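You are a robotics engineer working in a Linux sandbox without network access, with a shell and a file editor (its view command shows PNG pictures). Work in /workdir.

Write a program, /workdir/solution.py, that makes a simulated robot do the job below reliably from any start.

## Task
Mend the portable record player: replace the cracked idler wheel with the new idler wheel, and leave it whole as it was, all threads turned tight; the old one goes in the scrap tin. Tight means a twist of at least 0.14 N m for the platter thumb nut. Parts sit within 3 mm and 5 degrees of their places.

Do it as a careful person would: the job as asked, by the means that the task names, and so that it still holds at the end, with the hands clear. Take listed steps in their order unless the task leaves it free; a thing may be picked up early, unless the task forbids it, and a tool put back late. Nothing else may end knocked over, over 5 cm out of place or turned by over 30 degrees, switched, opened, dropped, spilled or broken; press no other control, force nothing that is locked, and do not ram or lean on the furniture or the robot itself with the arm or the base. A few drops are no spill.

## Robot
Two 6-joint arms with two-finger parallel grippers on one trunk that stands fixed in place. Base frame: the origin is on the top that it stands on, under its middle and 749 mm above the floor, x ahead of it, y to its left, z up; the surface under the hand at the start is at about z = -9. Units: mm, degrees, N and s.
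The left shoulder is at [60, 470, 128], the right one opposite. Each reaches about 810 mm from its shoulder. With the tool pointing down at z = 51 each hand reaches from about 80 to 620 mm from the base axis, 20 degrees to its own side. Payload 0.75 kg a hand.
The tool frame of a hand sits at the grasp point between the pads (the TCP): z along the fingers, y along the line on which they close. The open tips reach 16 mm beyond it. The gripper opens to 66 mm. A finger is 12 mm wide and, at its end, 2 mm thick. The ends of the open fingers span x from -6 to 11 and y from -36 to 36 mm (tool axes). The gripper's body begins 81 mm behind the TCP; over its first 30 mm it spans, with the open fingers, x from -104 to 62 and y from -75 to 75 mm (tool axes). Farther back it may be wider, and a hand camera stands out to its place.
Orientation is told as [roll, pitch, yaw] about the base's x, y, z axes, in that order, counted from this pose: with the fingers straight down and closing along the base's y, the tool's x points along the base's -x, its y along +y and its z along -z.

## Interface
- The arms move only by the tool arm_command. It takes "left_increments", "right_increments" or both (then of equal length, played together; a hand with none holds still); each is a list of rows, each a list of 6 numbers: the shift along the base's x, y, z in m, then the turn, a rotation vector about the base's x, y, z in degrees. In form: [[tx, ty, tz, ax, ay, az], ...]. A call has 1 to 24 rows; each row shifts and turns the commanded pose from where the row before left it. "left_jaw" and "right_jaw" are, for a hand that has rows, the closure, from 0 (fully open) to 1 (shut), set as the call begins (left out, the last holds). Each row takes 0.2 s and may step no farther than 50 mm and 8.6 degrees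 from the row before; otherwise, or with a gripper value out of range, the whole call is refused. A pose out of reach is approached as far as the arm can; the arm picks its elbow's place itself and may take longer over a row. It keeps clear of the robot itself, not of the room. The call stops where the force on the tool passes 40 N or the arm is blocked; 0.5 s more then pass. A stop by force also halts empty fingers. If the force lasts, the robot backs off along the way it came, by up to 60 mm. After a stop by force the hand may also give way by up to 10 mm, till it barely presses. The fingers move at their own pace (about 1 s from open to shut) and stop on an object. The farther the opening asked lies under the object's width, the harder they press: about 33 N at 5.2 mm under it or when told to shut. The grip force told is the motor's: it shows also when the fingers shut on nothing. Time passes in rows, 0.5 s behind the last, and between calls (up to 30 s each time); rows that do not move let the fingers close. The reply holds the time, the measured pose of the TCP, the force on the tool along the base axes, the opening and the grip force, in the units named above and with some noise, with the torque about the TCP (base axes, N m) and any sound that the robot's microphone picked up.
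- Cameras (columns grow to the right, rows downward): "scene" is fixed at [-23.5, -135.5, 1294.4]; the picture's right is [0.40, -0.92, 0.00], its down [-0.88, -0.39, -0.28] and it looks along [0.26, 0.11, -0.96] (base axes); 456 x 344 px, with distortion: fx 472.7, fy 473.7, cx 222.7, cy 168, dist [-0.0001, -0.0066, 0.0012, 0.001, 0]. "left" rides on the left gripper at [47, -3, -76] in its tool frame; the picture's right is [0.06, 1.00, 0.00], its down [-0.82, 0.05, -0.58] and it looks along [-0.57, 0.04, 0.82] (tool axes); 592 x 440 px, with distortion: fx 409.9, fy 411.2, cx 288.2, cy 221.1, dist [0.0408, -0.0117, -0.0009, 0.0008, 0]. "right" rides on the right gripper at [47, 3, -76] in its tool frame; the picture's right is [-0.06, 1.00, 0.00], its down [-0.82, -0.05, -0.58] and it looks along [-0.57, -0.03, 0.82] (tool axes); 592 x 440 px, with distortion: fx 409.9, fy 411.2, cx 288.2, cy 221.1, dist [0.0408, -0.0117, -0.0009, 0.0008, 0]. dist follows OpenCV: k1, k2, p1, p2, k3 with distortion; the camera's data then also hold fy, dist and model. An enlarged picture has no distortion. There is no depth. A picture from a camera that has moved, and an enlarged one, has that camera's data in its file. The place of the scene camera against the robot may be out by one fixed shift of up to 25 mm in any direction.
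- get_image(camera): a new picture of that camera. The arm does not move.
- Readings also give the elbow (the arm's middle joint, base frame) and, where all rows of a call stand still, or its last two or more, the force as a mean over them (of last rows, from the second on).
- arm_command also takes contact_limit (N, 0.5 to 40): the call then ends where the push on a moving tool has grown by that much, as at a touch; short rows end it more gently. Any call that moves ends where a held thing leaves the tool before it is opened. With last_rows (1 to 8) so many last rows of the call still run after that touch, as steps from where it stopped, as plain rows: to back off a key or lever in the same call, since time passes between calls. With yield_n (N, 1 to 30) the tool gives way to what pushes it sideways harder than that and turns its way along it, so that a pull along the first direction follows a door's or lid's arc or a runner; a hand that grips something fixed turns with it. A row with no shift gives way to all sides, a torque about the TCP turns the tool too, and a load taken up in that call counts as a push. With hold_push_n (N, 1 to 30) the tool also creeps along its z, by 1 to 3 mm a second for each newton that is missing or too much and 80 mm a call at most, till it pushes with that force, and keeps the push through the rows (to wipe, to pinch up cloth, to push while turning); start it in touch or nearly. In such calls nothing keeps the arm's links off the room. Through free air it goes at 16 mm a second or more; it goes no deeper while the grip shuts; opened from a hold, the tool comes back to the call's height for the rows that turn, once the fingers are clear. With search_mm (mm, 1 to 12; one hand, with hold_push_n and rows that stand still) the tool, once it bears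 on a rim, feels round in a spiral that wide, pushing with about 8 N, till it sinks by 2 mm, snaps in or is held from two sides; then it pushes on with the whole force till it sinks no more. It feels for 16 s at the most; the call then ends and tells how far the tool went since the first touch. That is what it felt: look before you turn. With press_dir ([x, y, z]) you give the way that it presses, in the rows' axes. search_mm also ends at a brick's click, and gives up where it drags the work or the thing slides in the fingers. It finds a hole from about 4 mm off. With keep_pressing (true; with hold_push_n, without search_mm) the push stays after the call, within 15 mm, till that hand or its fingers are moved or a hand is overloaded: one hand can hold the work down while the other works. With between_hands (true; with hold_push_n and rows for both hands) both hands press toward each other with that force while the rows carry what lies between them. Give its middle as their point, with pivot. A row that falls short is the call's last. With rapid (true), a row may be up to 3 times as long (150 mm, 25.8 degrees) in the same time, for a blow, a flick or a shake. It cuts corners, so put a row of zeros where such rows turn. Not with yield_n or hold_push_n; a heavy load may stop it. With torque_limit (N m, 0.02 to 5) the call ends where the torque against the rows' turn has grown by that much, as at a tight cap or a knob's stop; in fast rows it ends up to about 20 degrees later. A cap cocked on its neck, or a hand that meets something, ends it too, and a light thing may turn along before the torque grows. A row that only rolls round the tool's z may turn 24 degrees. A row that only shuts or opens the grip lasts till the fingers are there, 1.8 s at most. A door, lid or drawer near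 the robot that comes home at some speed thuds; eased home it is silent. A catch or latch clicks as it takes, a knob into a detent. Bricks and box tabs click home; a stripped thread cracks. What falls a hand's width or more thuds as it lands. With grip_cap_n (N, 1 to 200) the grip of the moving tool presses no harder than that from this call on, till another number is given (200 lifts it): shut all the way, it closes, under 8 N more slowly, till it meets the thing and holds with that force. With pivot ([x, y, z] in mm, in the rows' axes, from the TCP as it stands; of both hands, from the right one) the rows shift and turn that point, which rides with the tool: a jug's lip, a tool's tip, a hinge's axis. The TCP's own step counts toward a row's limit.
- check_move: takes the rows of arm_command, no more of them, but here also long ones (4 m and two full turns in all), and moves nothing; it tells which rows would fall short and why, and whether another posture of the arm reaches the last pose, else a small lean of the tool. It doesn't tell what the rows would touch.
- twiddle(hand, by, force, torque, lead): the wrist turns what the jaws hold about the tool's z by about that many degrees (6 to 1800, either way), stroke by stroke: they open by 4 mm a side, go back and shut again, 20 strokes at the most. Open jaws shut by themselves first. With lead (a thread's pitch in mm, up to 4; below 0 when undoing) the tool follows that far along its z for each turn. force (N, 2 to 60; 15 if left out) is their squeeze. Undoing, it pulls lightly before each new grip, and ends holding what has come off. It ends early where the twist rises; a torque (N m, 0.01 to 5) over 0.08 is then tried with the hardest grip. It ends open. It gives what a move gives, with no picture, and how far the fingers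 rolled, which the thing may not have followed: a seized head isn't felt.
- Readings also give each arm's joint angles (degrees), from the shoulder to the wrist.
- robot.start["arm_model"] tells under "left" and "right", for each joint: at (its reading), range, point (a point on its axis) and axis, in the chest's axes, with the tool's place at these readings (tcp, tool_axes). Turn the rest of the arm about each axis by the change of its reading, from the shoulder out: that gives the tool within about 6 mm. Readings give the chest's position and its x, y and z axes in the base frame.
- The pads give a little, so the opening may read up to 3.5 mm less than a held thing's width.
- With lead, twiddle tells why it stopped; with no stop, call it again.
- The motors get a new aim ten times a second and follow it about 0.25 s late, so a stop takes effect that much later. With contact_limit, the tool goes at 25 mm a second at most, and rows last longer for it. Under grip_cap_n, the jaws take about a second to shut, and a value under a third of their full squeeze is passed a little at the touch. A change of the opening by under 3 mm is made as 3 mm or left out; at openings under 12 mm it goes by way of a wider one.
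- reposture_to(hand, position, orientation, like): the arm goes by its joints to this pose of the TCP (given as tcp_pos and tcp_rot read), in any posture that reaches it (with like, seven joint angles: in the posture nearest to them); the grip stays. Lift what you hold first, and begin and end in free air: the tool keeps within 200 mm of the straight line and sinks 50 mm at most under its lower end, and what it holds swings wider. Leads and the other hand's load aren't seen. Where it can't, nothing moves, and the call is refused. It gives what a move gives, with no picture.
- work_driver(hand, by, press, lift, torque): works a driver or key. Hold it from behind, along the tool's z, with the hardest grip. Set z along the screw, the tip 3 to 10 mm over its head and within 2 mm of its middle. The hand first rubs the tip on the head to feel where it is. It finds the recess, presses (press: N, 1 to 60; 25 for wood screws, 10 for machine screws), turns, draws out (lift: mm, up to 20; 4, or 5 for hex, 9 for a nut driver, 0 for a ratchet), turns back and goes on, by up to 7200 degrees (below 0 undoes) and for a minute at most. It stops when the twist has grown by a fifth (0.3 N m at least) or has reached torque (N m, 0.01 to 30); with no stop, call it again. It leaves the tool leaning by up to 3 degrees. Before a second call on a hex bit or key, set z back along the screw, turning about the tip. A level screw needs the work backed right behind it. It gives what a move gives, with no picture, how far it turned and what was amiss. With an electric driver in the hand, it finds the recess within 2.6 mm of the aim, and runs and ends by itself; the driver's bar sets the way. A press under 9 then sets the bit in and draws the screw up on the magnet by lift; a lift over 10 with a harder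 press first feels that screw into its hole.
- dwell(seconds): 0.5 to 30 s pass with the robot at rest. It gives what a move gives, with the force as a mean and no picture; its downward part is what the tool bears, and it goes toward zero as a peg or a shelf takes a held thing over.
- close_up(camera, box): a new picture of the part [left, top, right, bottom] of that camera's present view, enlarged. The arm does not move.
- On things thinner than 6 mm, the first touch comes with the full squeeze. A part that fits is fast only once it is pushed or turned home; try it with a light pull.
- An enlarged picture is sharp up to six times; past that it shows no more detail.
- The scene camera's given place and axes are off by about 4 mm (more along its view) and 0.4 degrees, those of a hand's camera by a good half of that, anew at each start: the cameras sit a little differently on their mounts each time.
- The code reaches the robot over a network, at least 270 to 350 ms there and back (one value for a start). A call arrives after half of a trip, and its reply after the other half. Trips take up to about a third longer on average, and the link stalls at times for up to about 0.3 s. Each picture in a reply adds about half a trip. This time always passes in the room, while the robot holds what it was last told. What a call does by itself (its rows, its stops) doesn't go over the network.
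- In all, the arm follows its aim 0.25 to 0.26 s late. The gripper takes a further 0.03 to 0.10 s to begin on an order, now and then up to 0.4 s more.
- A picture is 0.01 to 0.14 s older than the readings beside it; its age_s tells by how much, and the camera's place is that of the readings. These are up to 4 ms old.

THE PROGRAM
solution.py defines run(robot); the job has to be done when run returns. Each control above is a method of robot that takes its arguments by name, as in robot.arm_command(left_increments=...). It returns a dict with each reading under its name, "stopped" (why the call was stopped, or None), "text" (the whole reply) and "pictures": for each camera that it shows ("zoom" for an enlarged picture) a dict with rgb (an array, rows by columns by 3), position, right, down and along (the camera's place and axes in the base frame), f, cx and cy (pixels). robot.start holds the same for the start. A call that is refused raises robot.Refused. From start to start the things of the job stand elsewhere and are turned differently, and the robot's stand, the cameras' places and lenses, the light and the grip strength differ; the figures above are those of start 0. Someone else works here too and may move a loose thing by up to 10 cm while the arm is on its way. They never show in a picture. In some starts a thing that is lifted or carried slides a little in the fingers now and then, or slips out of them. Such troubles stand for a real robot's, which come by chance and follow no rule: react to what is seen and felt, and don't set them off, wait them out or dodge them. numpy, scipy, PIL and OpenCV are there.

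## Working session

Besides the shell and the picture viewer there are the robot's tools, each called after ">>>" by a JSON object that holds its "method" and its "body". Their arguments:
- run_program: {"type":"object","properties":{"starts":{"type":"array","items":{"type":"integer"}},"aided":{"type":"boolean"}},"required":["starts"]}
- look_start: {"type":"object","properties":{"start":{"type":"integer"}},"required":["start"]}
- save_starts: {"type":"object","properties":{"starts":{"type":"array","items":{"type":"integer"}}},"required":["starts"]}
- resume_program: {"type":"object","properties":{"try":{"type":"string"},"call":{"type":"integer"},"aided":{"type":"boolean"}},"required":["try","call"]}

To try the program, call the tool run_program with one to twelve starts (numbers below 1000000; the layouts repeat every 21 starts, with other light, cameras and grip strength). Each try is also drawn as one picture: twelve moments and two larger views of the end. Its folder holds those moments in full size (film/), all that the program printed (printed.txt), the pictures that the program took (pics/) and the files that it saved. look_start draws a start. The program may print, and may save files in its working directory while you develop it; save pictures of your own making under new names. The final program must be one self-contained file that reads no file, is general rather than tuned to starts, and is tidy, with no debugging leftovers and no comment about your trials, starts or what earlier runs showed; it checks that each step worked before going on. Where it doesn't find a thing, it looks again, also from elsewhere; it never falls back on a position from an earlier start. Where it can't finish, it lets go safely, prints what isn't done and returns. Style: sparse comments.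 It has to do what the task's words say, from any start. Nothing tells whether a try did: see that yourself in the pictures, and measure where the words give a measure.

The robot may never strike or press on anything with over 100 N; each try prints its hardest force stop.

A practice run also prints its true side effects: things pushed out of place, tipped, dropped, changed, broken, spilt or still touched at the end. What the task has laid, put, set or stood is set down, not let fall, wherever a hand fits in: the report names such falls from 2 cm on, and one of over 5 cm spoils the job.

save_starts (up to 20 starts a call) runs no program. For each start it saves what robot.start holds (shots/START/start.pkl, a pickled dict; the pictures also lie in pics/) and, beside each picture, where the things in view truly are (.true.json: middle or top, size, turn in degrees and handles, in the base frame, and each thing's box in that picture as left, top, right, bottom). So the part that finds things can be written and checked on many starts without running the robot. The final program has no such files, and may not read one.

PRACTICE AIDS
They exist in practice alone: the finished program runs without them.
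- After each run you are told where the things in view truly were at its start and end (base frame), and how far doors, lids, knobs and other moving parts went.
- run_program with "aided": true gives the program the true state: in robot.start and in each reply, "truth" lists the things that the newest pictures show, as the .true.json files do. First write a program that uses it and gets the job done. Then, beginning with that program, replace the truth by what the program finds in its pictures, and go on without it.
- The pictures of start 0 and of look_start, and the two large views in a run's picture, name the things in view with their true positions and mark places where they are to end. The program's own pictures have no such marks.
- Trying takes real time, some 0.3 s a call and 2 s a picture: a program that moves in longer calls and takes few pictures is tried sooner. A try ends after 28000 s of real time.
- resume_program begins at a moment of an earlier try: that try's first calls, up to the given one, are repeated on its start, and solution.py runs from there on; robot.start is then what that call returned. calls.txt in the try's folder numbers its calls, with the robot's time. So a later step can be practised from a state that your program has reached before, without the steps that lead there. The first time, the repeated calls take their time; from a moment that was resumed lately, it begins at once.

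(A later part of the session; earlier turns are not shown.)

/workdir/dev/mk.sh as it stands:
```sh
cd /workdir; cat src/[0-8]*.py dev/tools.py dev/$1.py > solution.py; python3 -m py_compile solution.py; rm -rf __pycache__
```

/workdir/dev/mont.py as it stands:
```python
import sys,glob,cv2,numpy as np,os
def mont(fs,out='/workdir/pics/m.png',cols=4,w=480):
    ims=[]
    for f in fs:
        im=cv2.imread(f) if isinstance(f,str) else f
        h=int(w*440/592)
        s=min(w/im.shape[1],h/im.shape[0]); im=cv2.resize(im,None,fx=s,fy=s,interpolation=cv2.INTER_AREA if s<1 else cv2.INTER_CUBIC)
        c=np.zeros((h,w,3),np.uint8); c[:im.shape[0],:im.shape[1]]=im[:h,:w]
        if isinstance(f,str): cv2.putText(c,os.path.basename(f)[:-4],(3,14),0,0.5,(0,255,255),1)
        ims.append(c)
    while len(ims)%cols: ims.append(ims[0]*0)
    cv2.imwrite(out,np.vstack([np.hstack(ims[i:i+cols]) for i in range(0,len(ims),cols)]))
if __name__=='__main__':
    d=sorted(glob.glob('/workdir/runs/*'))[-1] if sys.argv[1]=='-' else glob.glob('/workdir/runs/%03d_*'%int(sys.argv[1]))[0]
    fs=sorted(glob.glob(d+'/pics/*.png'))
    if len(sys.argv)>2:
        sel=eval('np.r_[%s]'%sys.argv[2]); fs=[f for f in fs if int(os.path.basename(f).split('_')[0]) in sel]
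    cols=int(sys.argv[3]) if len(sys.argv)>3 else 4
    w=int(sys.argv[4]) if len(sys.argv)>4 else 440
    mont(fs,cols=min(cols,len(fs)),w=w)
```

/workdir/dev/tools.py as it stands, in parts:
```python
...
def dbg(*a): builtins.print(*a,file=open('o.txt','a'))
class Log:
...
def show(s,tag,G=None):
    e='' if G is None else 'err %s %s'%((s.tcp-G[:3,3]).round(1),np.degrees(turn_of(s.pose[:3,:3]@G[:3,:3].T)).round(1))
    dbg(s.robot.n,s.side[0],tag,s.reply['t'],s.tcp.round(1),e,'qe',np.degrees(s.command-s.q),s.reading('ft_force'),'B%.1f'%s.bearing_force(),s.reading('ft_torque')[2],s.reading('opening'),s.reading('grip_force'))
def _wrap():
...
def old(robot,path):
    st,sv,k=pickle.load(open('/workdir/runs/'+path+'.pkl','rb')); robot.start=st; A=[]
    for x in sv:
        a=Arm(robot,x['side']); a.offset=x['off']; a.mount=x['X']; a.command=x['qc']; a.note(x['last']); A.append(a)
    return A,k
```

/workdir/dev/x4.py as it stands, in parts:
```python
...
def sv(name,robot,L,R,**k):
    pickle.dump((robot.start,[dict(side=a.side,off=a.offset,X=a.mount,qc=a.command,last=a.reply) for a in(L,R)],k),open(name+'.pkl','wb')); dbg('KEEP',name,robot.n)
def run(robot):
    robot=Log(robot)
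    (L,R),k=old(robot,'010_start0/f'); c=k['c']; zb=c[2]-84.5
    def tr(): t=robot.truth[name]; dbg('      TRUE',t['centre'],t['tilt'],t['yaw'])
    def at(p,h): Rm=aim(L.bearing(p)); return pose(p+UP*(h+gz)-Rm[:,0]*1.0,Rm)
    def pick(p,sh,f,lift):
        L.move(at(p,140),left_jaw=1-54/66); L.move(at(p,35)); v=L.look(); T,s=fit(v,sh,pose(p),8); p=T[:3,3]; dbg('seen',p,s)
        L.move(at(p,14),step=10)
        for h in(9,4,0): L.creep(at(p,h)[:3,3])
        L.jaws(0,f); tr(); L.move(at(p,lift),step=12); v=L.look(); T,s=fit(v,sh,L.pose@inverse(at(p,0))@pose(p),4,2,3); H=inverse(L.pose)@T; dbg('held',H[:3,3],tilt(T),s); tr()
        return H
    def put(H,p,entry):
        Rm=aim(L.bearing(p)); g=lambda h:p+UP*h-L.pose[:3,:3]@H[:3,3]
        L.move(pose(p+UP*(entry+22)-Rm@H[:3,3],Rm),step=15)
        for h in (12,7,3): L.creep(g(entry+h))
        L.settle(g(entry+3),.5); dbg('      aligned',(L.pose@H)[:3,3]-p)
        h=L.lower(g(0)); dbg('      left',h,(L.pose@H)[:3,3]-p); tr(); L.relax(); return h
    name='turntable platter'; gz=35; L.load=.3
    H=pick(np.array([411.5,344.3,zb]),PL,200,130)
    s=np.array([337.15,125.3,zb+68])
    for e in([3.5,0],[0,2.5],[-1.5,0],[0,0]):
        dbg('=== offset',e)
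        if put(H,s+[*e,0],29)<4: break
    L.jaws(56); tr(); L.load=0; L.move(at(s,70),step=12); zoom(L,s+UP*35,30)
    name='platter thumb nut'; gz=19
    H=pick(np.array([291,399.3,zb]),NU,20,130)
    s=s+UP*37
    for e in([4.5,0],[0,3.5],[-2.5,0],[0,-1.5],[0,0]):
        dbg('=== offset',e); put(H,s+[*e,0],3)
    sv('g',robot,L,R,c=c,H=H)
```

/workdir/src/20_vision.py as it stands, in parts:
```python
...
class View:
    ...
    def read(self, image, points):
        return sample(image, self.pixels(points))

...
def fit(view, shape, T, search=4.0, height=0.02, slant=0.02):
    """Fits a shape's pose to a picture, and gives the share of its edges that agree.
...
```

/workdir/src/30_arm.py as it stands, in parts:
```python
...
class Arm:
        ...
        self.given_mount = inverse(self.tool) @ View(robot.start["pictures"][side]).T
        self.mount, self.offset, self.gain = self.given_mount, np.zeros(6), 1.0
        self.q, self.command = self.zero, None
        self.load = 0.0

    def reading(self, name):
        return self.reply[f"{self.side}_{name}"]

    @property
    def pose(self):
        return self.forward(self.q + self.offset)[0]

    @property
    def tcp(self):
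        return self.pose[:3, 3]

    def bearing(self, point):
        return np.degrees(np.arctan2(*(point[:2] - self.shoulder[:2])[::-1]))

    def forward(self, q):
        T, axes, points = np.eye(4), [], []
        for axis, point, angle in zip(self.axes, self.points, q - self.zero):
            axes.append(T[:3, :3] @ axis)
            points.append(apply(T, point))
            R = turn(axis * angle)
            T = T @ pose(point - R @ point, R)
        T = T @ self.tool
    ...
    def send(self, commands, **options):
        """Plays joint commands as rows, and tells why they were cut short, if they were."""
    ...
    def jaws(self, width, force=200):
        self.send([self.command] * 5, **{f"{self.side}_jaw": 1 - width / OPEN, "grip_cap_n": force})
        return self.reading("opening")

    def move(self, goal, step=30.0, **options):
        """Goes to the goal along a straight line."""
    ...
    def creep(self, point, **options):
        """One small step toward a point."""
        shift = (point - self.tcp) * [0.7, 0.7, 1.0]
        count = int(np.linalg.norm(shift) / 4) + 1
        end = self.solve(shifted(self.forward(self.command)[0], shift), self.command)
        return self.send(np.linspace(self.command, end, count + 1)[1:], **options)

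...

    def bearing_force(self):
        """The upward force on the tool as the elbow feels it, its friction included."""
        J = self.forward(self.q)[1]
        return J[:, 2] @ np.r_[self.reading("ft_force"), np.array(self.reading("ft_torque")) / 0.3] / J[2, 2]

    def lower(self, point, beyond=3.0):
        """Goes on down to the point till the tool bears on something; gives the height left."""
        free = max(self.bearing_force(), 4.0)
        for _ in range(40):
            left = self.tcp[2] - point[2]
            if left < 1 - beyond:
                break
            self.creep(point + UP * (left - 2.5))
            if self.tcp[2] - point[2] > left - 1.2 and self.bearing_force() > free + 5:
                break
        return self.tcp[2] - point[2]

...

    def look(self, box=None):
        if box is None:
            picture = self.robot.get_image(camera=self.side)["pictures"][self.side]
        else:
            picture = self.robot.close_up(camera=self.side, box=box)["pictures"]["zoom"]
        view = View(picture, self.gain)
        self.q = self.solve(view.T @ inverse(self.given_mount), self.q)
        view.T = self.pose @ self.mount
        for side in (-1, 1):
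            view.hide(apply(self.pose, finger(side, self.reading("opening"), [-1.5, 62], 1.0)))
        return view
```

>>> {"method": "resume_program", "body": {"try": "010_start0", "call": 119, "aided": true}}

```text
start 0: the program ran to its end; ended at 405 s after 141 calls; force stops 0; side effects: phono nut is still touched; picture: runs/014_start0/film.png
truly, at the start (base frame, mm): portable record player middle [334.0, 89.0, 54.0], turned -100.0 degrees; new idler wheel middle [281.0, -180.0, 12.0], turned -95.0 degrees; turntable platter middle [348.0, 122.0, 83.0], turned -100.0 degrees; platter thumb nut middle [348.0, 122.0, 106.0], turned -100.0 degrees; phono scrap top [369.0, -198.0, 4.0], turned -89.0 degrees; record player project board middle [356.0, 56.0, 2.0], turned -94.0 degrees; scrap tin middle [369.0, -198.0, 11.0], turned -89.0 degrees; record player leaflet middle [625.0, 39.0, 124.0], turned -94.0 degrees
truly, at the end (base frame, mm): portable record player middle [332.0, 92.0, 54.0], turned -99.0 degrees; new idler wheel middle [281.0, -180.0, 12.0], turned -95.0 degrees; turntable platter middle [430.0, 399.0, 15.0], turned -67.0 degrees; platter thumb nut middle [348.0, 123.0, 116.0], turned 147.0 degrees; cracked idler wheel middle [305.0, 164.0, 72.0], turned -99.0 degrees; phono scrap top [369.0, -198.0, 4.0], turned -89.0 degrees; record player project board middle [356.0, 56.0, 2.0], turned -94.0 degrees; scrap tin middle [369.0, -198.0, 11.0], turned -89.0 degrees; record player leaflet middle [625.0, 39.0, 124.0], turned -94.0 degrees
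```

```bash
cd /workdir; d=$(ls -d runs/* | tail -1); cut -c1-190 $d/o.txt | sed 's/qe \[[^]]*\]//' | grep -v '^[0-9]* l [0-9]' | head -150; tail -1 $d/calls.txt
```

```text
3 look left
seen [402.42 349.98  -1.71] 0.024509803921568627
      TRUE [430.0, 399.0, 15.0] 0 -67.0
10 look left
held [ 4.79 -1.22 34.83] 0.8354689152004707 0.05361930294906166
      TRUE [430.0, 399.0, 15.0] 0 -67.0
=== offset [3.5, 0]
      aligned [-0.63  0.91 33.69]
      left 18.776300995422687 [ 1.1  -0.03 18.73]
      TRUE [430.0, 399.0, 15.0] 0 -67.0
=== offset [0, 2.5]
      aligned [-0.15 -0.37 32.18]
      left 22.428626806231833 [ 0.41 -0.42 22.38]
      TRUE [430.0, 399.0, 15.0] 0 -67.0
=== offset [-1.5, 0]
      aligned [-0.13  0.04 32.7 ]
      left 22.421383056442977 [ 0.3  -0.26 22.39]
      TRUE [430.0, 399.0, 15.0] 0 -67.0
=== offset [0, 0]
      aligned [ 0.43 -0.08 33.36]
      left 22.545513760165306 [ 0.17 -0.49 22.47]
      TRUE [430.0, 399.0, 15.0] 0 -67.0
      TRUE [430.0, 399.0, 15.0] 0 -67.0
76 look left
77 look left
80 look left
seen [289.96 399.43  -1.71] 0.6451612903225806
      TRUE [303.0, 397.0, 7.0] 0 169.0
87 look left
held [-0.67 -0.1  20.11] 0.37848937499531227 0.9
      TRUE [303.0, 397.0, 137.0] 0 169.0
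=== offset [4.5, 0]
      aligned [-0.16 -0.32  5.85]
      left -0.046572128044047645 [ 0.51 -0.84 -0.04]
      TRUE [353.0, 123.0, 115.0] 3 137.0
=== offset [0, 3.5]
      aligned [-0.17  0.16  5.31]
      left 0.18713822084427534 [ 0.13 -0.44  0.21]
      TRUE [347.0, 127.0, 116.0] 2 138.0
=== offset [-2.5, 0]
      aligned [-0.02 -0.48  5.76]
      left -0.8589715388350783 [-0.58 -0.61 -0.86]
      TRUE [344.0, 123.0, 115.0] 1 140.0
=== offset [0, -1.5]
      aligned [0.17 0.42 7.11]
      left -3.6184879323231485 [ 0.57  0.47 -3.61]
      TRUE [348.0, 122.0, 112.0] 0 147.0
=== offset [0, 0]
      aligned [ 0.35 -0.04  6.46]
      left 0.9536843945241031 [ 0.11 -0.22  0.97]
      TRUE [348.0, 123.0, 116.0] 2 147.0
KEEP g 141
260 404.7 s arm_command
```

```bash
cd /workdir && d=$(ls -d runs/* | tail -1); cut -c1-190 $d/o.txt | sed 's/qe \[[^]]*\]//' | sed -n '14,50p;112,140p'; python3 - <<'EOF'
s=open('dev/x4.py').read()
s=s.replace("L.move(at(p,140),left_jaw=1-54/66);","L.move(at(p,140),left_jaw=1-54/66); L.move(at(p,70)); T,s=fit(L.look(),sh,pose(p),75); p=T[:3,3]; dbg('far',p,s);")
s=s.replace("        L.jaws(0,f); tr();","        assert s>.5\n        L.jaws(0,f); tr();").replace("put(H,s+[*e,0],3)","put(H,s+[*e,0],5)")
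open('dev/x4.py','w').write(s)
s=open('src/30_arm.py').read()
s=s.replace("free = max(self.bearing_force(), 4.0)","free = np.clip(self.bearing_force(), 4.0, 8.0)")
open('src/30_arm.py','w').write(s)
EOF
sh dev/mk.sh x4
```

```text
      TRUE [430.0, 399.0, 15.0] 0 -67.0
=== offset [3.5, 0]
11 l 17 249.9 [344.4 123.4 150.1] err [-0.2  1.  -2. ] [-0.1  0.4  0.1]  [-8.2, 10.4, -4.1] B-13.5 0.04 0.0 24.6
12 l 3 251.4 [346.  120.8 146.5]   [1.6, -2.2, 5.3] B6.6 -0.01 0.0 25.0
13 l 3 252.8 [344.9 121.9 137. ]   [1.6, -1.7, 5.1] B6.1 -0.04 0.0 24.4
14 l 1 253.8 [344.9 121.6 134. ]   [2.1, -0.9, 4.4] B5.1 0.0 0.0 24.5
15 l 1 254.8 [344.4 121.9 131.9]   [2.9, -2.7, 5.4] B7.7 -0.03 0.0 24.0
16 l 1 255.8 [344.4 121.9 131.9]   [1.0, -1.2, 3.4] B4.8 0.0 0.0 23.6
17 l 1 256.9 [344.4 121.9 131.9]   [-1.0, -0.6, 0.9] B1.5 0.0 0.0 24.2
18 l 1 257.9 [344.  122.4 131.8]   [-1.7, 2.1, -0.6] B-1.9 0.01 0.0 23.8
19 l 1 258.9 [343.6 123.9 132. ]   [-6.1, 6.2, -3.4] B-9.7 0.0 0.0 24.5
20 l 1 259.9 [343.8 123.9 133. ]   [-8.1, 9.0, -3.3] B-12.6 0.02 0.0 23.8
21 l 1 261.0 [344.2 123.2 134.8]   [-8.9, 10.7, -2.8] B-13.5 0.0 0.0 24.2
      aligned [-0.63  0.91 33.69]
22 l 1 262.0 [344.5 123.  133. ]   [-7.2, 9.0, -2.5] B-12.5 0.0 0.0 24.2
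23 l 1 263.0 [345.4 121.8 131.7]   [-3.9, 3.3, 1.6] B-3.4 0.01 0.0 24.5
24 l 1 264.1 [346.2 120.8 130.9]   [1.3, -1.9, 4.2] B5.3 -0.01 0.0 24.8
25 l 1 265.1 [345.8 121.4 127.9]   [2.2, -1.9, 4.5] B6.2 0.0 0.0 24.2
26 l 1 266.1 [345.1 122.3 124.9]   [2.2, -3.2, 4.3] B6.7 -0.01 0.0 23.7
27 l 1 267.1 [345.3 122.7 122.2]   [2.3, -2.3, 4.5] B6.5 0.03 0.0 24.2
28 l 1 268.2 [345.4 122.5 120.8]   [1.0, -1.5, 4.8] B5.6 0.01 0.0 24.4
29 l 1 269.2 [345.7 122.6 119.9]   [2.8, -1.9, 7.9] B9.7 0.03 0.0 24.2
      left 18.776300995422687 [ 1.1  -0.03 18.73]
      TRUE [430.0, 399.0, 15.0] 0 -67.0
30 l 1 270.2 [346.1 122.2 120. ]   [3.2, -4.2, 0.7] B4.4 -0.01 0.0 24.6
=== offset [0, 2.5]
31 l 4 271.8 [341.3 125.8 153.4] err [0.2 1.  1.3] [-0.4 -0.3  0. ]  [0.6, -0.2, -6.9] B-5.6 -0.03 0.0 24.2
32 l 3 273.3 [342.  124.  149.2]   [9.5, -10.8, 2.9] B13.3 0.0 0.0 24.0
33 l 4 274.9 [341.  125.1 138.8]   [8.3, -8.9, 2.0] B11.0 -0.01 0.0 24.1
34 l 2 276.1 [340.4 125.2 133.4]   [8.8, -10.0, 2.0] B12.3 -0.01 0.0 24.1
      aligned [-0.15 -0.37 32.18]
35 l 1 277.1 [340.2 125.6 131.5]   [8.3, -9.2, 1.9] B11.4 0.03 0.0 24.3
36 l 1 278.2 [339.7 126.1 129.1]   [8.5, -10.0, 2.7] B13.1 -0.01 0.0 24.2
37 l 1 279.2 [340.2 125.3 129. ]   [2.9, -3.5, -0.3] B3.8 0.0 0.0 24.6
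38 l 1 280.2 [340.5 125.  129. ]   [4.8, -6.4, 3.2] B9.3 0.03 0.0 24.4
39 l 1 281.2 [340.5 125.1 126.7]   [4.4, -6.5, 3.4] B9.3 0.02 0.0 23.8
40 l 1 282.3 [340.1 125.7 124.3]   [4.9, -6.0, 3.6] B9.5 -0.01 0.0 23.8
      TRUE [303.0, 397.0, 137.0] 0 169.0
=== offset [4.5, 0]
88 l 20 345.1 [341.5 127.  145.1] err [ 0.2  1.1 -3.3] [0.4 0.2 0.1]  [-8.0, 10.6, -3.7] B-13.8 0.04 24.9 18.8
89 l 2 346.3 [343.  123.6 142.5]   [1.0, -0.8, 4.0] B4.2 0.03 24.9 19.0
90 l 3 347.7 [341.8 125.1 132.8]   [2.3, -1.4, 3.4] B4.6 0.01 24.9 18.8
91 l 1 348.7 [341.1 125.5 129.3]   [1.8, -3.4, 4.7] B7.0 0.06 24.9 18.9
      aligned [-0.16 -0.32  5.85]
92 l 1 349.8 [340.8 125.8 127.4]   [1.4, -1.8, 3.9] B4.8 0.06 24.9 19.0
93 l 1 350.8 [341.1 125.8 125.1]   [0.8, -2.5, 3.7] B4.9 0.08 24.9 19.5
94 l 1 351.8 [341.3 125.3 124.2]   [1.1, -2.8, 7.1] B8.5 0.02 24.9 19.0
95 l 1 352.8 [341.7 125.1 123.4]   [4.1, -5.9, 14.3] B19.2 0.04 24.9 19.4
      left -0.046572128044047645 [ 0.51 -0.84 -0.04]
      TRUE [353.0, 123.0, 115.0] 3 137.0
96 l 1 353.8 [341.8 125.1 123.5]   [2.0, -3.1, 5.7] B7.7 0.02 24.9 18.9
=== offset [0, 3.5]
97 l 3 355.4 [336.9 129.9 145.3] err [ 0.1  0.5 -3.1] [0.3 0.1 0.2]  [3.1, -1.9, -5.3] B-2.3 -0.03 24.9 19.0
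98 l 2 356.6 [338.2 127.8 145.4]   [8.5, -10.4, 1.9] B11.9 -0.03 24.9 19.2
99 l 4 358.2 [336.3 129.9 133. ]   [8.9, -10.5, 0.9] B11.8 -0.04 24.9 19.0
100 l 1 359.2 [337.  128.9 131.4]   [7.9, -8.4, 2.5] B11.5 -0.02 24.9 19.1
101 l 1 360.2 [336.5 129.7 128.7]   [8.3, -10.0, 1.4] B11.8 -0.02 24.9 19.0
      aligned [-0.17  0.16  5.31]
102 l 1 361.3 [336.7 129.4 128.2]   [6.5, -8.2, 1.5] B9.7 -0.06 24.9 18.9
103 l 1 362.3 [336.9 129.3 126.7]   [6.5, -7.6, 2.0] B9.9 -0.04 24.9 19.3
104 l 1 363.3 [336.4 129.6 124.1]   [6.1, -7.5, 2.4] B9.9 -0.02 24.9 18.5
105 l 1 364.3 [336.4 129.6 123.9]   [7.0, -9.3, 7.1] B16.4 -0.04 24.9 19.2
106 l 1 365.3 [336.4 129.5 123.7]   [6.4, -6.3, 10.0] B16.7 -0.02 24.9 19.0
107 l 1 366.4 [336.5 129.4 123.6]   [4.6, -7.3, 10.3] B16.8 -0.04 24.9 19.0
      left 0.18713822084427534 [ 0.13 -0.44  0.21]
      TRUE [347.0, 127.0, 116.0] 2 138.0
```

>>> {"method": "resume_program", "body": {"try": "010_start0", "call": 119, "aided": true}}

```text
start 0: the program crashed; ended at 242 s after 9 calls; force stops 0; side effects: phono platter is still touched; picture: runs/015_start0/film.png
truly, at the start (base frame, mm): portable record player middle [334.0, 89.0, 54.0], turned -100.0 degrees; new idler wheel middle [281.0, -180.0, 12.0], turned -95.0 degrees; turntable platter middle [348.0, 122.0, 83.0], turned -100.0 degrees; platter thumb nut middle [348.0, 122.0, 106.0], turned -100.0 degrees; phono scrap top [369.0, -198.0, 4.0], turned -89.0 degrees; record player project board middle [356.0, 56.0, 2.0], turned -94.0 degrees; scrap tin middle [369.0, -198.0, 11.0], turned -89.0 degrees; record player leaflet middle [625.0, 39.0, 124.0], turned -94.0 degrees
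truly, at the end (base frame, mm): portable record player middle [334.0, 89.0, 54.0], turned -100.0 degrees; new idler wheel middle [281.0, -180.0, 12.0], turned -95.0 degrees; turntable platter middle [430.0, 399.0, 15.0], turned -67.0 degrees; platter thumb nut middle [303.0, 397.0, 7.0], turned 169.0 degrees; cracked idler wheel middle [309.0, 161.0, 72.0], turned -100.0 degrees; phono scrap top [369.0, -198.0, 4.0], turned -89.0 degrees; scrap tin middle [369.0, -198.0, 11.0], turned -89.0 degrees; record player project board middle [356.0, 56.0, 2.0], turned -94.0 degrees; record player leaflet middle [625.0, 39.0, 124.0], turned -94.0 degrees
Traceback (most recent call last):
  File "solution.py", line 502, in run
    H=pick(np.array([411.5,344.3,zb]),PL,200,130)
  File "solution.py", line 492, in pick
    assert s>.5
           ^^^^
AssertionError
```

```bash
cd /workdir; d=$(ls -d runs/* | tail -1); cut -c1-190 $d/o.txt | sed 's/qe \[[^]]*\]//' | grep -v '^[0-9]* l [0-9]' | head -150; tail -1 $d/calls.txt; python3 dev/mont.py - 1:400 5 360
```

```text
3 look left
far [411.1  343.97  -1.71] 1.0
5 look left
seen [409.21 352.06  -1.71] 0.03255813953488372
128 241.7 s arm_command
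```

View /workdir/pics/m.png

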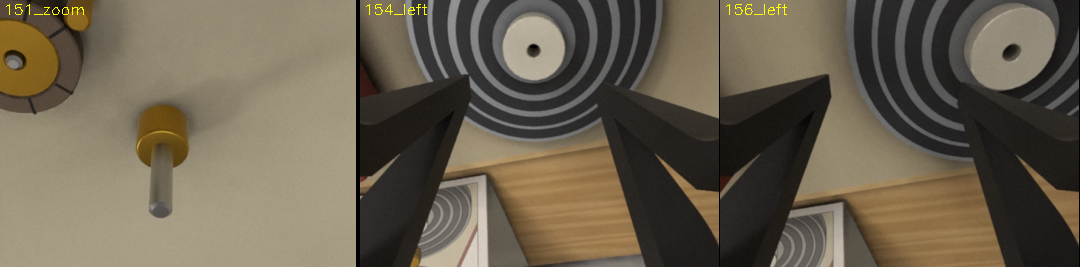

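```bash
cd /workdir && python3 - <<'EOF'
s=open('dev/x4.py').read()
s=s.replace("L.move(at(p,70)); T,s","L.move(at(p,40)); T,s")
open('dev/x4.py','w').write(s)
s=open('src/30_arm.py').read()
a=s.index('    def bearing_force'); b=s.index('    def lower')
s=s[:a]+s[b:]
s=s.replace("self.bearing_force()",'self.reading("ft_force")[2]').replace("free + 5","free + 4").replace("left - 2.5","left - 2.0").replace("left - 1.2","left - 1.0")
open('src/30_arm.py','w').write(s)
s=open('dev/tools.py').read()
s=s.replace("'B%.1f'%s.bearing_force(),","")
open('dev/tools.py','w').write(s)
EOF
sh dev/mk.sh x4
```

```text
(no output)
```

>>> {"method": "resume_program", "body": {"try": "010_start0", "call": 119, "aided": true}}

```text
start 0: the program ran to its end; ended at 407 s after 143 calls; force stops 0; side effects: phono nut is still touched; picture: runs/016_start0/film.png
truly, at the start (base frame, mm): portable record player middle [334.0, 89.0, 54.0], turned -100.0 degrees; new idler wheel middle [281.0, -180.0, 12.0], turned -95.0 degrees; turntable platter middle [348.0, 122.0, 83.0], turned -100.0 degrees; platter thumb nut middle [348.0, 122.0, 106.0], turned -100.0 degrees; phono scrap top [369.0, -198.0, 4.0], turned -89.0 degrees; record player project board middle [356.0, 56.0, 2.0], turned -94.0 degrees; scrap tin middle [369.0, -198.0, 11.0], turned -89.0 degrees; record player leaflet middle [625.0, 39.0, 124.0], turned -94.0 degrees
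truly, at the end (base frame, mm): portable record player middle [334.0, 89.0, 54.0], turned -100.0 degrees; new idler wheel middle [281.0, -180.0, 12.0], turned -95.0 degrees; turntable platter middle [347.0, 123.0, 83.0], turned -107.0 degrees; platter thumb nut middle [348.0, 122.0, 112.0], turned 137.0 degrees; phono scrap top [369.0, -198.0, 4.0], turned -89.0 degrees; record player project board middle [356.0, 56.0, 2.0], turned -94.0 degrees; scrap tin middle [369.0, -198.0, 11.0], turned -89.0 degrees; record player leaflet middle [625.0, 39.0, 124.0], turned -94.0 degrees
```

```bash
cd /workdir; d=$(ls -d runs/* | tail -1); cut -c1-190 $d/o.txt | sed 's/qe \[[^]]*\]//' | grep -v '^[0-9]* l [0-9]' | head -150; tail -1 $d/calls.txt; python3 dev/mont.py - 1:400 5 360
```

```text
3 look left
far [416.42 393.18  -1.71] 0.8935920047031158
5 look left
seen [417.36 401.11  -1.71] 0.96
      TRUE [430.0, 399.0, 15.0] 0 -67.0
12 look left
held [ 0.31 -0.14 33.68] 0.42787881944662 0.9413166517724159
      TRUE [429.0, 398.0, 146.0] 0 -67.0
=== offset [3.5, 0]
      aligned [-0.46  0.05 30.49]
      left 29.069792097775235 [-0.03 -0.29 29.07]
      TRUE [352.0, 122.0, 112.0] 0 -107.0
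=== offset [0, 2.5]
      aligned [-0.2   0.32 31.65]
      left 29.15838892924711 [ 0.77 -0.54 29.17]
      TRUE [349.0, 125.0, 112.0] 2 -107.0
=== offset [-1.5, 0]
      aligned [-0.07  0.24 30.77]
      left 0.2932778915620986 [ 0.54 -0.08  0.29]
      TRUE [347.0, 123.0, 83.0] 0 -107.0
      TRUE [347.0, 123.0, 83.0] 0 -107.0
67 look left
68 look left
71 look left
far [289.85 399.29  -1.71] 0.6612903225806451
73 look left
seen [289.93 399.31  -1.71] 0.6774193548387096
      TRUE [304.0, 398.0, 7.0] 0 170.0
80 look left
held [-0.3  -0.14 21.17] 0.2891373072786738 0.9375
      TRUE [303.0, 396.0, 136.0] 1 170.0
=== offset [4.5, 0]
      aligned [-0.39 -0.1   6.57]
      left 0.8346129645583318 [ 0.21 -0.04  0.84]
      TRUE [353.0, 123.0, 115.0] 1 136.0
=== offset [0, 3.5]
      aligned [-0.22  0.12  9.16]
      left 1.1491105171628249 [ 0.19 -0.21  1.16]
      TRUE [348.0, 127.0, 115.0] 1 136.0
=== offset [-2.5, 0]
      aligned [-0.28 -0.05  6.78]
      left 0.6502828320683705 [ 0.61 -0.1   0.65]
      TRUE [346.0, 123.0, 115.0] 1 136.0
=== offset [0, -1.5]
      aligned [0.19 0.09 8.79]
      left 0.044700024055899235 [0.18 0.14 0.05]
      TRUE [348.0, 122.0, 114.0] 1 137.0
=== offset [0, 0]
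      aligned [-0.12  0.21  8.3 ]
      left -2.2000601473677364 [ 0.24 -0.96 -2.19]
      TRUE [348.0, 122.0, 112.0] 0 137.0
KEEP g 143
262 406.6 s arm_command
```

View /workdir/pics/m.png

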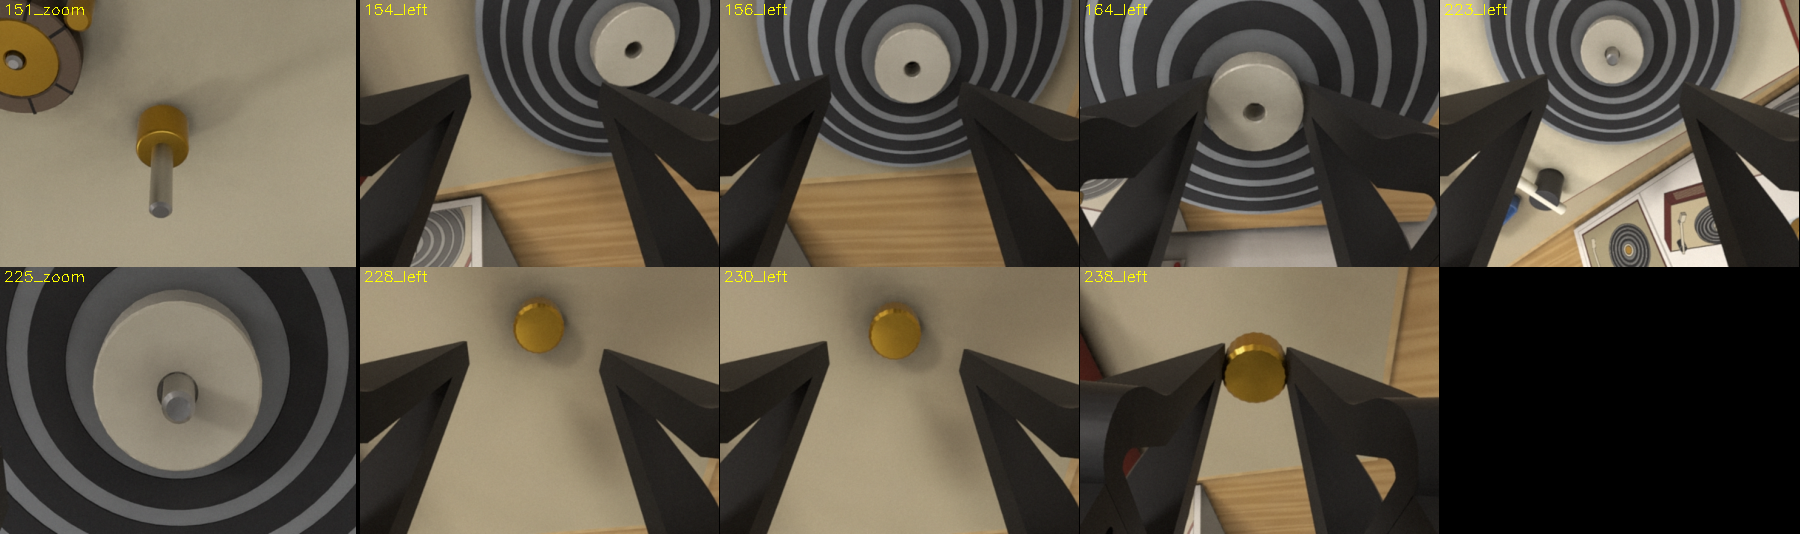

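```bash
cd /workdir && python3 - <<'EOF'
s=open('src/30_arm.py').read()
s=s.replace('''    def look(self, box=None):''','''    @property
    def roll(self):
        """The wrist's roll in degrees, counted anticlockwise from above."""
        return np.degrees(self.q[5]) * np.sign(self.axes[5, 2])

    def roll_to(self, angle, step=20.0, **options):
        end = np.r_[self.command[:5], np.radians(angle) * np.sign(self.axes[5, 2])]
        count = int(np.degrees(abs(end[5] - self.command[5])) / step) + 1
        return self.send(np.linspace(self.command, end, count + 1)[1:], **options)

    def look(self, box=None):''')
open('src/30_arm.py','w').write(s)
s=open('dev/x4.py').read()
open('dev/x5.py','w').write(s[:s.index('def run')]+'''def run(robot):
    robot=Log(robot)
    (L,R),k=old(robot,'016_start0/g'); c=k['c']; zb=c[2]-84.5
    def tr(): t=robot.truth['platter thumb nut']; dbg('      TRUE',t['centre'],t['tilt'],t['yaw'],'roll',L.roll)
    L.roll_to(-150,15); tr()
    for i in range(5):
        L.jaws(38); L.roll_to(150); L.creep(np.array([337.15,125.3,zb+105+18-.83*i])); L.jaws(0,10); L.roll_to(-150,15); tr()
    sv('h',robot,L,R,c=c)
    for i in range(3):
        L.jaws(38); L.roll_to(150); L.jaws(0,10)
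        for a in range(135,-151,-15):
            L.roll_to(a,8); tr()
            if abs(L.reading('ft_torque')[2])>.17: break
        else: continue
        break
    sv('i',robot,L,R,c=c)
    for f in(10,15,20,200):
        L.jaws(38); L.roll_to(100); L.jaws(0,f)
        for a in range(96,70,-4): L.roll_to(a,2); tr()
''')
EOF
sh dev/mk.sh x5
```

```text
(no output)
```

>>> {"method": "resume_program", "body": {"try": "016_start0", "call": 262, "aided": true}}

```text
start 0: the program ran to its end; ended at 610 s after 109 calls; force stops 0; side effects: phono nut is still touched; picture: runs/017_start0/film.png
truly, at the start (base frame, mm): portable record player middle [334.0, 89.0, 54.0], turned -100.0 degrees; new idler wheel middle [281.0, -180.0, 12.0], turned -95.0 degrees; turntable platter middle [348.0, 122.0, 83.0], turned -100.0 degrees; platter thumb nut middle [348.0, 122.0, 106.0], turned -100.0 degrees; phono scrap top [369.0, -198.0, 4.0], turned -89.0 degrees; record player project board middle [356.0, 56.0, 2.0], turned -94.0 degrees; scrap tin middle [369.0, -198.0, 11.0], turned -89.0 degrees; record player leaflet middle [625.0, 39.0, 124.0], turned -94.0 degrees
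truly, at the end (base frame, mm): portable record player middle [334.0, 89.0, 54.0], turned -100.0 degrees; new idler wheel middle [281.0, -180.0, 12.0], turned -95.0 degrees; turntable platter middle [348.0, 122.0, 83.0], turned -107.0 degrees; platter thumb nut middle [348.0, 122.0, 106.0], turned 135.0 degrees; cracked idler wheel middle [309.0, 161.0, 72.0], turned -100.0 degrees; phono scrap top [369.0, -199.0, 4.0], turned -89.0 degrees; record player project board middle [356.0, 56.0, 2.0], turned -94.0 degrees; scrap tin middle [369.0, -199.0, 11.0], turned -89.0 degrees; record player leaflet middle [625.0, 39.0, 124.0], turned -94.0 degrees
```

```bash
cd /workdir; d=$(ls -d runs/* | tail -1); cut -c1-250 $d/o.txt | sed 's/qe \[.* \([^ ][^ ]*\) *\] \[/qe \1 [/' | awk '/TRUE/{printf "%s",$0;next}{printf "\n%s",$0}' | grep -E 'TRUE|!!|KEEP' | tr -s ' '; tail -1 $d/calls.txt
```

```text
1 l 11 409.7 [336.8 125.2 122.4] qe -0.7 [-0.2, -0.5, -0.8] 0.03 25.2 18.8 TRUE [348.0, 122.0, 112.0] 0 -14.0 roll -149.304081039751
6 l 21 424.6 [337.4 125. 122.3] qe -0.4 [-0.4, 0.6, 0.3] 0.03 25.2 8.4 TRUE [348.0, 122.0, 111.0] 0 51.0 roll -149.59681421427564
11 l 21 439.5 [336.9 125.2 119.2] qe -0.37 [1.5, -2.9, 0.4] -0.01 25.5 7.9 TRUE [348.0, 122.0, 110.0] 0 113.0 roll -149.63379002819917
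16 l 20 454.2 [335.9 125.4 118.2] qe -0.34 [0.2, -1.1, -0.2] 0.05 24.0 8.4 TRUE [348.0, 122.0, 109.0] 0 177.0 roll -149.656951448067
21 l 21 469.1 [336.3 125.5 119.4] qe -0.19 [-3.0, 2.8, 1.0] 0.01 25.2 9.0 TRUE [348.0, 122.0, 108.0] 0 -125.0 roll -149.81022701380255
26 l 21 484.1 [336.4 125.4 119.5] qe -0.08 [0.7, -0.5, -0.3] 0.02 25.2 8.1 TRUE [348.0, 122.0, 108.0] 0 -59.0 roll -149.91867863800056
KEEP h 26
30 l 2 493.9 [336.8 124.9 119.6] qe -0.37 [-5.2, 6.8, 0.3] 0.06 25.2 8.4 TRUE [348.0, 122.0, 108.0] 0 -72.0 roll 135.37312015911573
31 l 2 495.2 [336.8 124.9 119.7] qe -0.33 [-6.3, 8.2, -0.3] 0.03 25.2 8.5 TRUE [348.0, 122.0, 108.0] 0 -87.0 roll 120.32908082264166
32 l 2 496.4 [336.7 124.9 119.8] qe -0.44 [-4.5, 7.3, 0.0] 0.06 25.2 8.6 TRUE [348.0, 122.0, 107.0] 0 -102.0 roll 105.43905353784338
33 l 2 497.6 [336.6 125. 119.6] qe -0.31 [-6.5, 8.1, 0.0] 0.03 25.2 8.8 TRUE [348.0, 122.0, 107.0] 0 -117.0 roll 90.31253775579806
34 l 2 498.8 [336.6 125. 119.7] qe -0.54 [-5.3, 6.6, 0.6] 0.1 25.2 8.5 TRUE [348.0, 122.0, 107.0] 0 -132.0 roll 75.54264216056933
35 l 2 500.0 [336.6 125.1 119.7] qe -0.26 [-6.3, 7.9, 0.3] 0.07 25.2 9.0 TRUE [348.0, 122.0, 107.0] 0 -147.0 roll 60.25826444845378
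36 l 2 501.3 [336.6 125.1 119.7] qe -0.3 [-1.5, 1.2, 0.7] 0.05 25.2 8.1 TRUE [348.0, 122.0, 107.0] 0 -162.0 roll 45.30339789412838
37 l 2 502.5 [336.7 125.1 119.7] qe -0.56 [2.7, -1.8, 2.3] 0.03 25.2 8.4 TRUE [348.0, 122.0, 107.0] 0 -176.0 roll 30.558507081610063
38 l 2 503.7 [336.8 125.2 119.7] qe -0.46 [2.4, -1.4, 3.4] 0.08 25.2 8.9 TRUE [348.0, 122.0, 107.0] 0 169.0 roll 15.460122560977016
39 l 2 505.0 [336.8 125.2 119.7] qe -0.33 [0.5, -0.4, 1.1] 0.05 24.9 8.6 TRUE [348.0, 122.0, 107.0] 0 154.0 roll 0.3254842877914324
40 l 2 506.2 [336.9 125. 119.7] qe -0.49 [1.8, -1.6, 3.9] 0.03 25.2 8.5 TRUE [348.0, 122.0, 107.0] 0 140.0 roll -14.510943174936985
41 l 2 507.4 [336.9 124.8 119.6] qe -0.35 [1.3, -2.0, 3.9] 0.02 25.2 9.3 TRUE [348.0, 122.0, 107.0] 0 125.0 roll -29.6537371151341
42 l 2 508.6 [336.9 124.8 119.5] qe -0.35 [2.4, -4.2, 7.9] 0.01 25.2 8.8 TRUE [348.0, 122.0, 107.0] 0 111.0 roll -44.645128401836025
43 l 2 509.9 [336.8 124.8 119.5] qe -0.21 [0.1, -0.7, 2.5] 0.03 25.2 8.8 TRUE [348.0, 122.0, 107.0] 0 96.0 roll -59.788109487352145
44 l 2 511.1 [336.8 124.8 119.5] qe -0.13 [1.5, -2.9, 4.5] 0.04 25.2 8.8 TRUE [348.0, 122.0, 107.0] 0 81.0 roll -74.8745895290075
45 l 2 512.3 [336.7 124.9 119.5] qe -0.41 [-1.4, 0.1, 0.8] 0.01 25.2 9.0 TRUE [348.0, 122.0, 107.0] 0 66.0 roll -89.59010474244644
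46 l 2 513.5 [336.7 124.9 119.5] qe -0.23 [1.6, -1.6, 3.7] 0.06 25.2 9.0 TRUE [348.0, 122.0, 107.0] 0 51.0 roll -104.76592366523795
47 l 2 514.7 [336.7 125. 119.4] qe -0.44 [1.0, 0.1, 2.9] 0.06 25.2 9.1 TRUE [348.0, 122.0, 107.0] 0 36.0 roll -119.56431401652408
48 l 2 516.0 [336.7 125.1 119.3] qe -0.19 [-0.1, 0.1, 1.8] 0.05 25.2 8.5 TRUE [348.0, 122.0, 107.0] 0 21.0 roll -134.81365496920426
49 l 2 517.2 [336.8 125.2 119.3] qe -0.13 [-0.7, 0.8, -0.1] 0.01 25.2 9.3 TRUE [348.0, 122.0, 107.0] 0 6.0 roll -149.872439544068
53 l 2 527.4 [336.9 124.9 119.7] qe -0.36 [-6.0, 7.4, -0.2] 0.0 25.8 8.3 TRUE [348.0, 122.0, 107.0] 0 -8.0 roll 135.35894596765047
54 l 2 528.6 [336.8 124.9 119.7] qe -0.44 [-7.2, 7.6, 0.0] 0.06 25.8 8.1 TRUE [348.0, 122.0, 107.0] 0 -23.0 roll 120.43585314946053
55 l 2 529.8 [336.8 124.9 119.7] qe -0.25 [-2.8, 3.1, 0.0] 0.05 25.8 8.3 TRUE [348.0, 122.0, 107.0] 0 -38.0 roll 105.2510682828365
56 l 2 531.0 [336.7 125. 119.7] qe -0.12 [-6.0, 8.3, 0.2] 0.07 25.8 7.7 TRUE [348.0, 122.0, 107.0] 0 -54.0 roll 90.12235762604669
57 l 2 532.3 [336.7 125. 119.7] qe -0.16 [-5.6, 7.1, 0.4] 0.08 25.8 8.2 TRUE [348.0, 122.0, 107.0] 0 -69.0 roll 75.15719936459215
58 l 2 533.5 [336.7 125.1 119.8] qe -0.36 [-6.1, 7.9, 0.5] 0.04 25.8 8.4 TRUE [348.0, 122.0, 107.0] 0 -83.0 roll 60.35771115477226
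59 l 2 534.7 [336.6 125.1 119.8] qe -0.84 [-2.9, 4.4, 0.3] 0.07 25.8 8.1 TRUE [348.0, 122.0, 106.0] 0 -98.0 roll 45.83936804813118
60 l 2 535.9 [336.7 125.1 119.8] qe -0.6 [0.0, -0.9, 2.8] 0.05 25.8 8.2 TRUE [348.0, 122.0, 106.0] 0 -113.0 roll 30.595154269719004
61 l 2 537.1 [336.7 125.1 119.8] qe -0.56 [2.2, -2.2, 3.2] 0.03 25.8 8.1 TRUE [348.0, 122.0, 106.0] 0 -128.0 roll 15.558317199477116
62 l 2 538.4 [336.8 125.1 119.7] qe -0.2 [1.0, -2.0, 3.3] 0.04 25.8 8.2 TRUE [348.0, 122.0, 106.0] 0 -143.0 roll 0.2026110586781345
63 l 2 539.6 [336.9 125. 119.7] qe -0.6 [2.6, -2.7, 4.8] 0.07 25.8 8.4 TRUE [348.0, 122.0, 106.0] 0 -157.0 roll -14.404159173519673
64 l 2 540.8 [337. 124.7 119.7] qe -0.34 [1.7, -0.4, 3.5] 0.0 25.5 8.7 TRUE [348.0, 122.0, 106.0] 0 -171.0 roll -29.655537594723032
65 l 2 542.0 [336.8 124.1 119.7] qe -0.37 [3.1, -5.9, 5.6] 0.02 25.5 8.3 TRUE [348.0, 122.0, 106.0] 0 177.0 roll -44.62734622139691
66 l 2 543.7 [336.3 123.7 119.7] qe 0.03 [3.5, -4.0, 4.5] -0.01 25.5 9.0 TRUE [348.0, 122.0, 106.0] 0 164.0 roll -60.0269082497704
67 l 2 545.0 [335.7 123. 119.5] qe -0.42 [3.6, -7.5, 8.4] 0.12 25.2 9.0 TRUE [348.0, 122.0, 106.0] 0 154.0 roll -74.58452194697087
68 l 2 546.2 [335.1 123.8 119.3] qe -0.77 [-5.8, 4.8, 0.6] 0.13 25.2 9.3 TRUE [348.0, 122.0, 106.0] 0 149.0 roll -89.22952652574502
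69 l 2 547.4 [334.7 124.2 119.1] qe -0.75 [0.6, -2.3, 2.7] 0.21 25.5 9.8 TRUE [348.0, 122.0, 106.0] 0 149.0 roll -104.24773674340877
KEEP i 69
73 l 2 556.5 [336.8 124.9 119.6] qe -0.62 [-4.1, 4.6, -0.2] 0.16 25.2 9.5 TRUE [348.0, 122.0, 106.0] 0 149.0 roll 96.61893708510742
74 l 3 557.9 [336.9 125. 119.7] qe -0.95 [-6.8, 8.6, -0.7] 0.16 25.2 9.9 TRUE [348.0, 122.0, 106.0] 0 149.0 roll 92.94613488669366
75 l 3 559.4 [337. 125. 119.9] qe -0.85 [-6.9, 8.3, -0.6] 0.18 25.2 9.7 TRUE [348.0, 122.0, 106.0] 0 149.0 roll 88.84963948692256
76 l 2 560.6 [337. 125.1 120.2] qe -0.47 [-5.8, 9.1, -0.1] 0.09 25.2 9.4 TRUE [348.0, 122.0, 106.0] 0 149.0 roll 84.47046003458674
77 l 3 562.0 [336.5 124.7 120.2] qe -0.29 [-2.6, 2.6, 1.3] 0.13 25.2 8.8 TRUE [348.0, 122.0, 106.0] 0 149.0 roll 80.29176427927045
78 l 2 563.2 [335.9 124.4 119.8] qe -1.07 [0.6, -1.8, 0.6] 0.18 25.2 9.7 TRUE [348.0, 122.0, 106.0] 0 149.0 roll 77.07177558730221
79 l 3 564.7 [335.1 124.1 120.1] qe -0.86 [-1.4, 1.0, 3.1] 0.21 25.2 11.0 TRUE [348.0, 122.0, 106.0] 0 149.0 roll 72.86443216139948
83 l 2 571.8 [336.4 124.4 120. ] qe -0.49 [-5.4, 5.3, 0.1] 0.17 24.9 12.5 TRUE [348.0, 122.0, 106.0] 0 148.0 roll 96.49053121057659
84 l 3 573.2 [336.8 124.6 120. ] qe -1.13 [-5.6, 8.5, -0.8] 0.23 24.9 12.9 TRUE [348.0, 122.0, 106.0] 0 147.0 roll 93.12783712009748
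85 l 3 574.6 [336.9 124.6 120.1] qe -0.93 [-1.8, 1.2, 1.6] 0.19 24.9 13.5 TRUE [348.0, 122.0, 106.0] 0 146.0 roll 88.92836846617499
86 l 2 575.9 [336.9 125. 120.3] qe -0.92 [0.9, -1.5, 2.8] 0.19 24.9 13.1 TRUE [348.0, 122.0, 106.0] 0 146.0 roll 84.91640000439826
87 l 3 577.3 [336.8 124.9 120.2] qe -0.66 [-0.8, -0.2, 2.4] 0.11 24.9 13.2 TRUE [348.0, 122.0, 106.0] 0 146.0 roll 80.65703866680116
88 l 2 578.5 [336.2 124.7 120.2] qe -1.19 [-3.2, 1.5, 0.3] 0.21 24.9 13.0 TRUE [348.0, 122.0, 106.0] 0 146.0 roll 77.1935122388633
89 l 3 579.9 [335.4 124.4 120. ] qe -1.09 [-0.2, -3.5, 8.1] 0.27 25.2 13.1 TRUE [348.0, 122.0, 106.0] 0 146.0 roll 73.08980072579232
93 l 2 586.9 [337. 124.7 120. ] qe -0.94 [-3.6, 1.6, -0.3] 0.19 24.9 19.0 TRUE [348.0, 122.0, 106.0] 0 146.0 roll 96.93658045174914
94 l 3 588.3 [337.2 124.8 120.1] qe -1.04 [0.0, 0.0, 0.2] 0.25 24.9 18.5 TRUE [348.0, 122.0, 106.0] 0 144.0 roll 93.03964645207974
95 l 3 589.8 [337.4 125.3 120.1] qe -0.91 [0.4, -0.4, 0.7] 0.22 24.9 18.9 TRUE [348.0, 122.0, 106.0] 0 143.0 roll 88.91325232194741
96 l 2 591.0 [337.7 125.5 120.1] qe -1.07 [-0.9, 2.8, 0.3] 0.27 24.9 18.9 TRUE [348.0, 122.0, 106.0] 0 141.0 roll 85.06903720417793
97 l 3 592.4 [337.7 125.4 120.1] qe -0.9 [-7.0, 8.5, -0.1] 0.23 24.9 18.4 TRUE [348.0, 122.0, 106.0] 0 141.0 roll 80.9041959201434
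98 l 2 593.6 [337.7 125.4 120.2] qe -0.6 [-1.8, 2.5, -0.1] 0.14 24.9 18.9 TRUE [348.0, 122.0, 106.0] 0 141.0 roll 76.60222191898714
99 l 3 595.0 [337. 125.1 120.1] qe -1.19 [-2.0, 2.5, 0.0] 0.28 24.9 18.7 TRUE [348.0, 122.0, 106.0] 0 141.0 roll 73.19237424465042
103 l 2 601.5 [336.2 124.3 120. ] qe -0.77 [0.6, -2.2, 4.0] 0.19 24.6 33.3 TRUE [348.0, 122.0, 106.0] 0 141.0 roll 96.76766354716312
104 l 3 602.9 [336.1 124.2 120. ] qe -1.24 [2.9, -5.3, 5.3] 0.27 24.6 33.0 TRUE [348.0, 122.0, 106.0] 0 141.0 roll 93.23892090453572
105 l 3 604.4 [336. 124.2 119.9] qe -1.52 [2.2, -4.6, 7.9] 0.32 24.6 33.5 TRUE [348.0, 122.0, 106.0] 0 138.0 roll 89.51642273581423
106 l 2 605.6 [336. 124.3 119.9] qe -1.46 [3.0, -3.8, 6.1] 0.35 24.6 33.1 TRUE [348.0, 122.0, 106.0] 0 135.0 roll 85.45731748847103
107 l 3 607.0 [336.6 124.7 119.8] qe -1.55 [3.4, -4.4, 5.8] 0.33 24.6 32.7 TRUE [348.0, 122.0, 106.0] 0 135.0 roll 81.54851634021564
108 l 2 608.2 [337. 124.6 119.7] qe -1.88 [3.7, -5.8, 6.0] 0.37 24.6 32.8 TRUE [348.0, 122.0, 106.0] 0 135.0 roll 77.88292804081127
109 l 3 609.6 [337.2 124.6 119.6] qe -1.33 [3.9, -6.0, 5.2] 0.28 24.6 33.0 TRUE [348.0, 122.0, 106.0] 0 135.0 roll 73.33309832023069
371 609.6 s arm_command
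```

>>> {"method": "save_starts", "body": {"starts": [22,43,64,31,52,29]}}

```text
shots/22: start.pkl, pics/000_scene.true.json, pics/000_right.true.json, pics/000_left.true.json
shots/43: start.pkl, pics/000_scene.true.json, pics/000_right.true.json, pics/000_left.true.json
shots/64: start.pkl, pics/000_scene.true.json, pics/000_right.true.json, pics/000_left.true.json
shots/31: start.pkl, pics/000_scene.true.json, pics/000_right.true.json, pics/000_left.true.json
shots/52: start.pkl, pics/000_scene.true.json, pics/000_right.true.json, pics/000_left.true.json
shots/29: start.pkl, pics/000_scene.true.json, pics/000_right.true.json, pics/000_left.true.json
```

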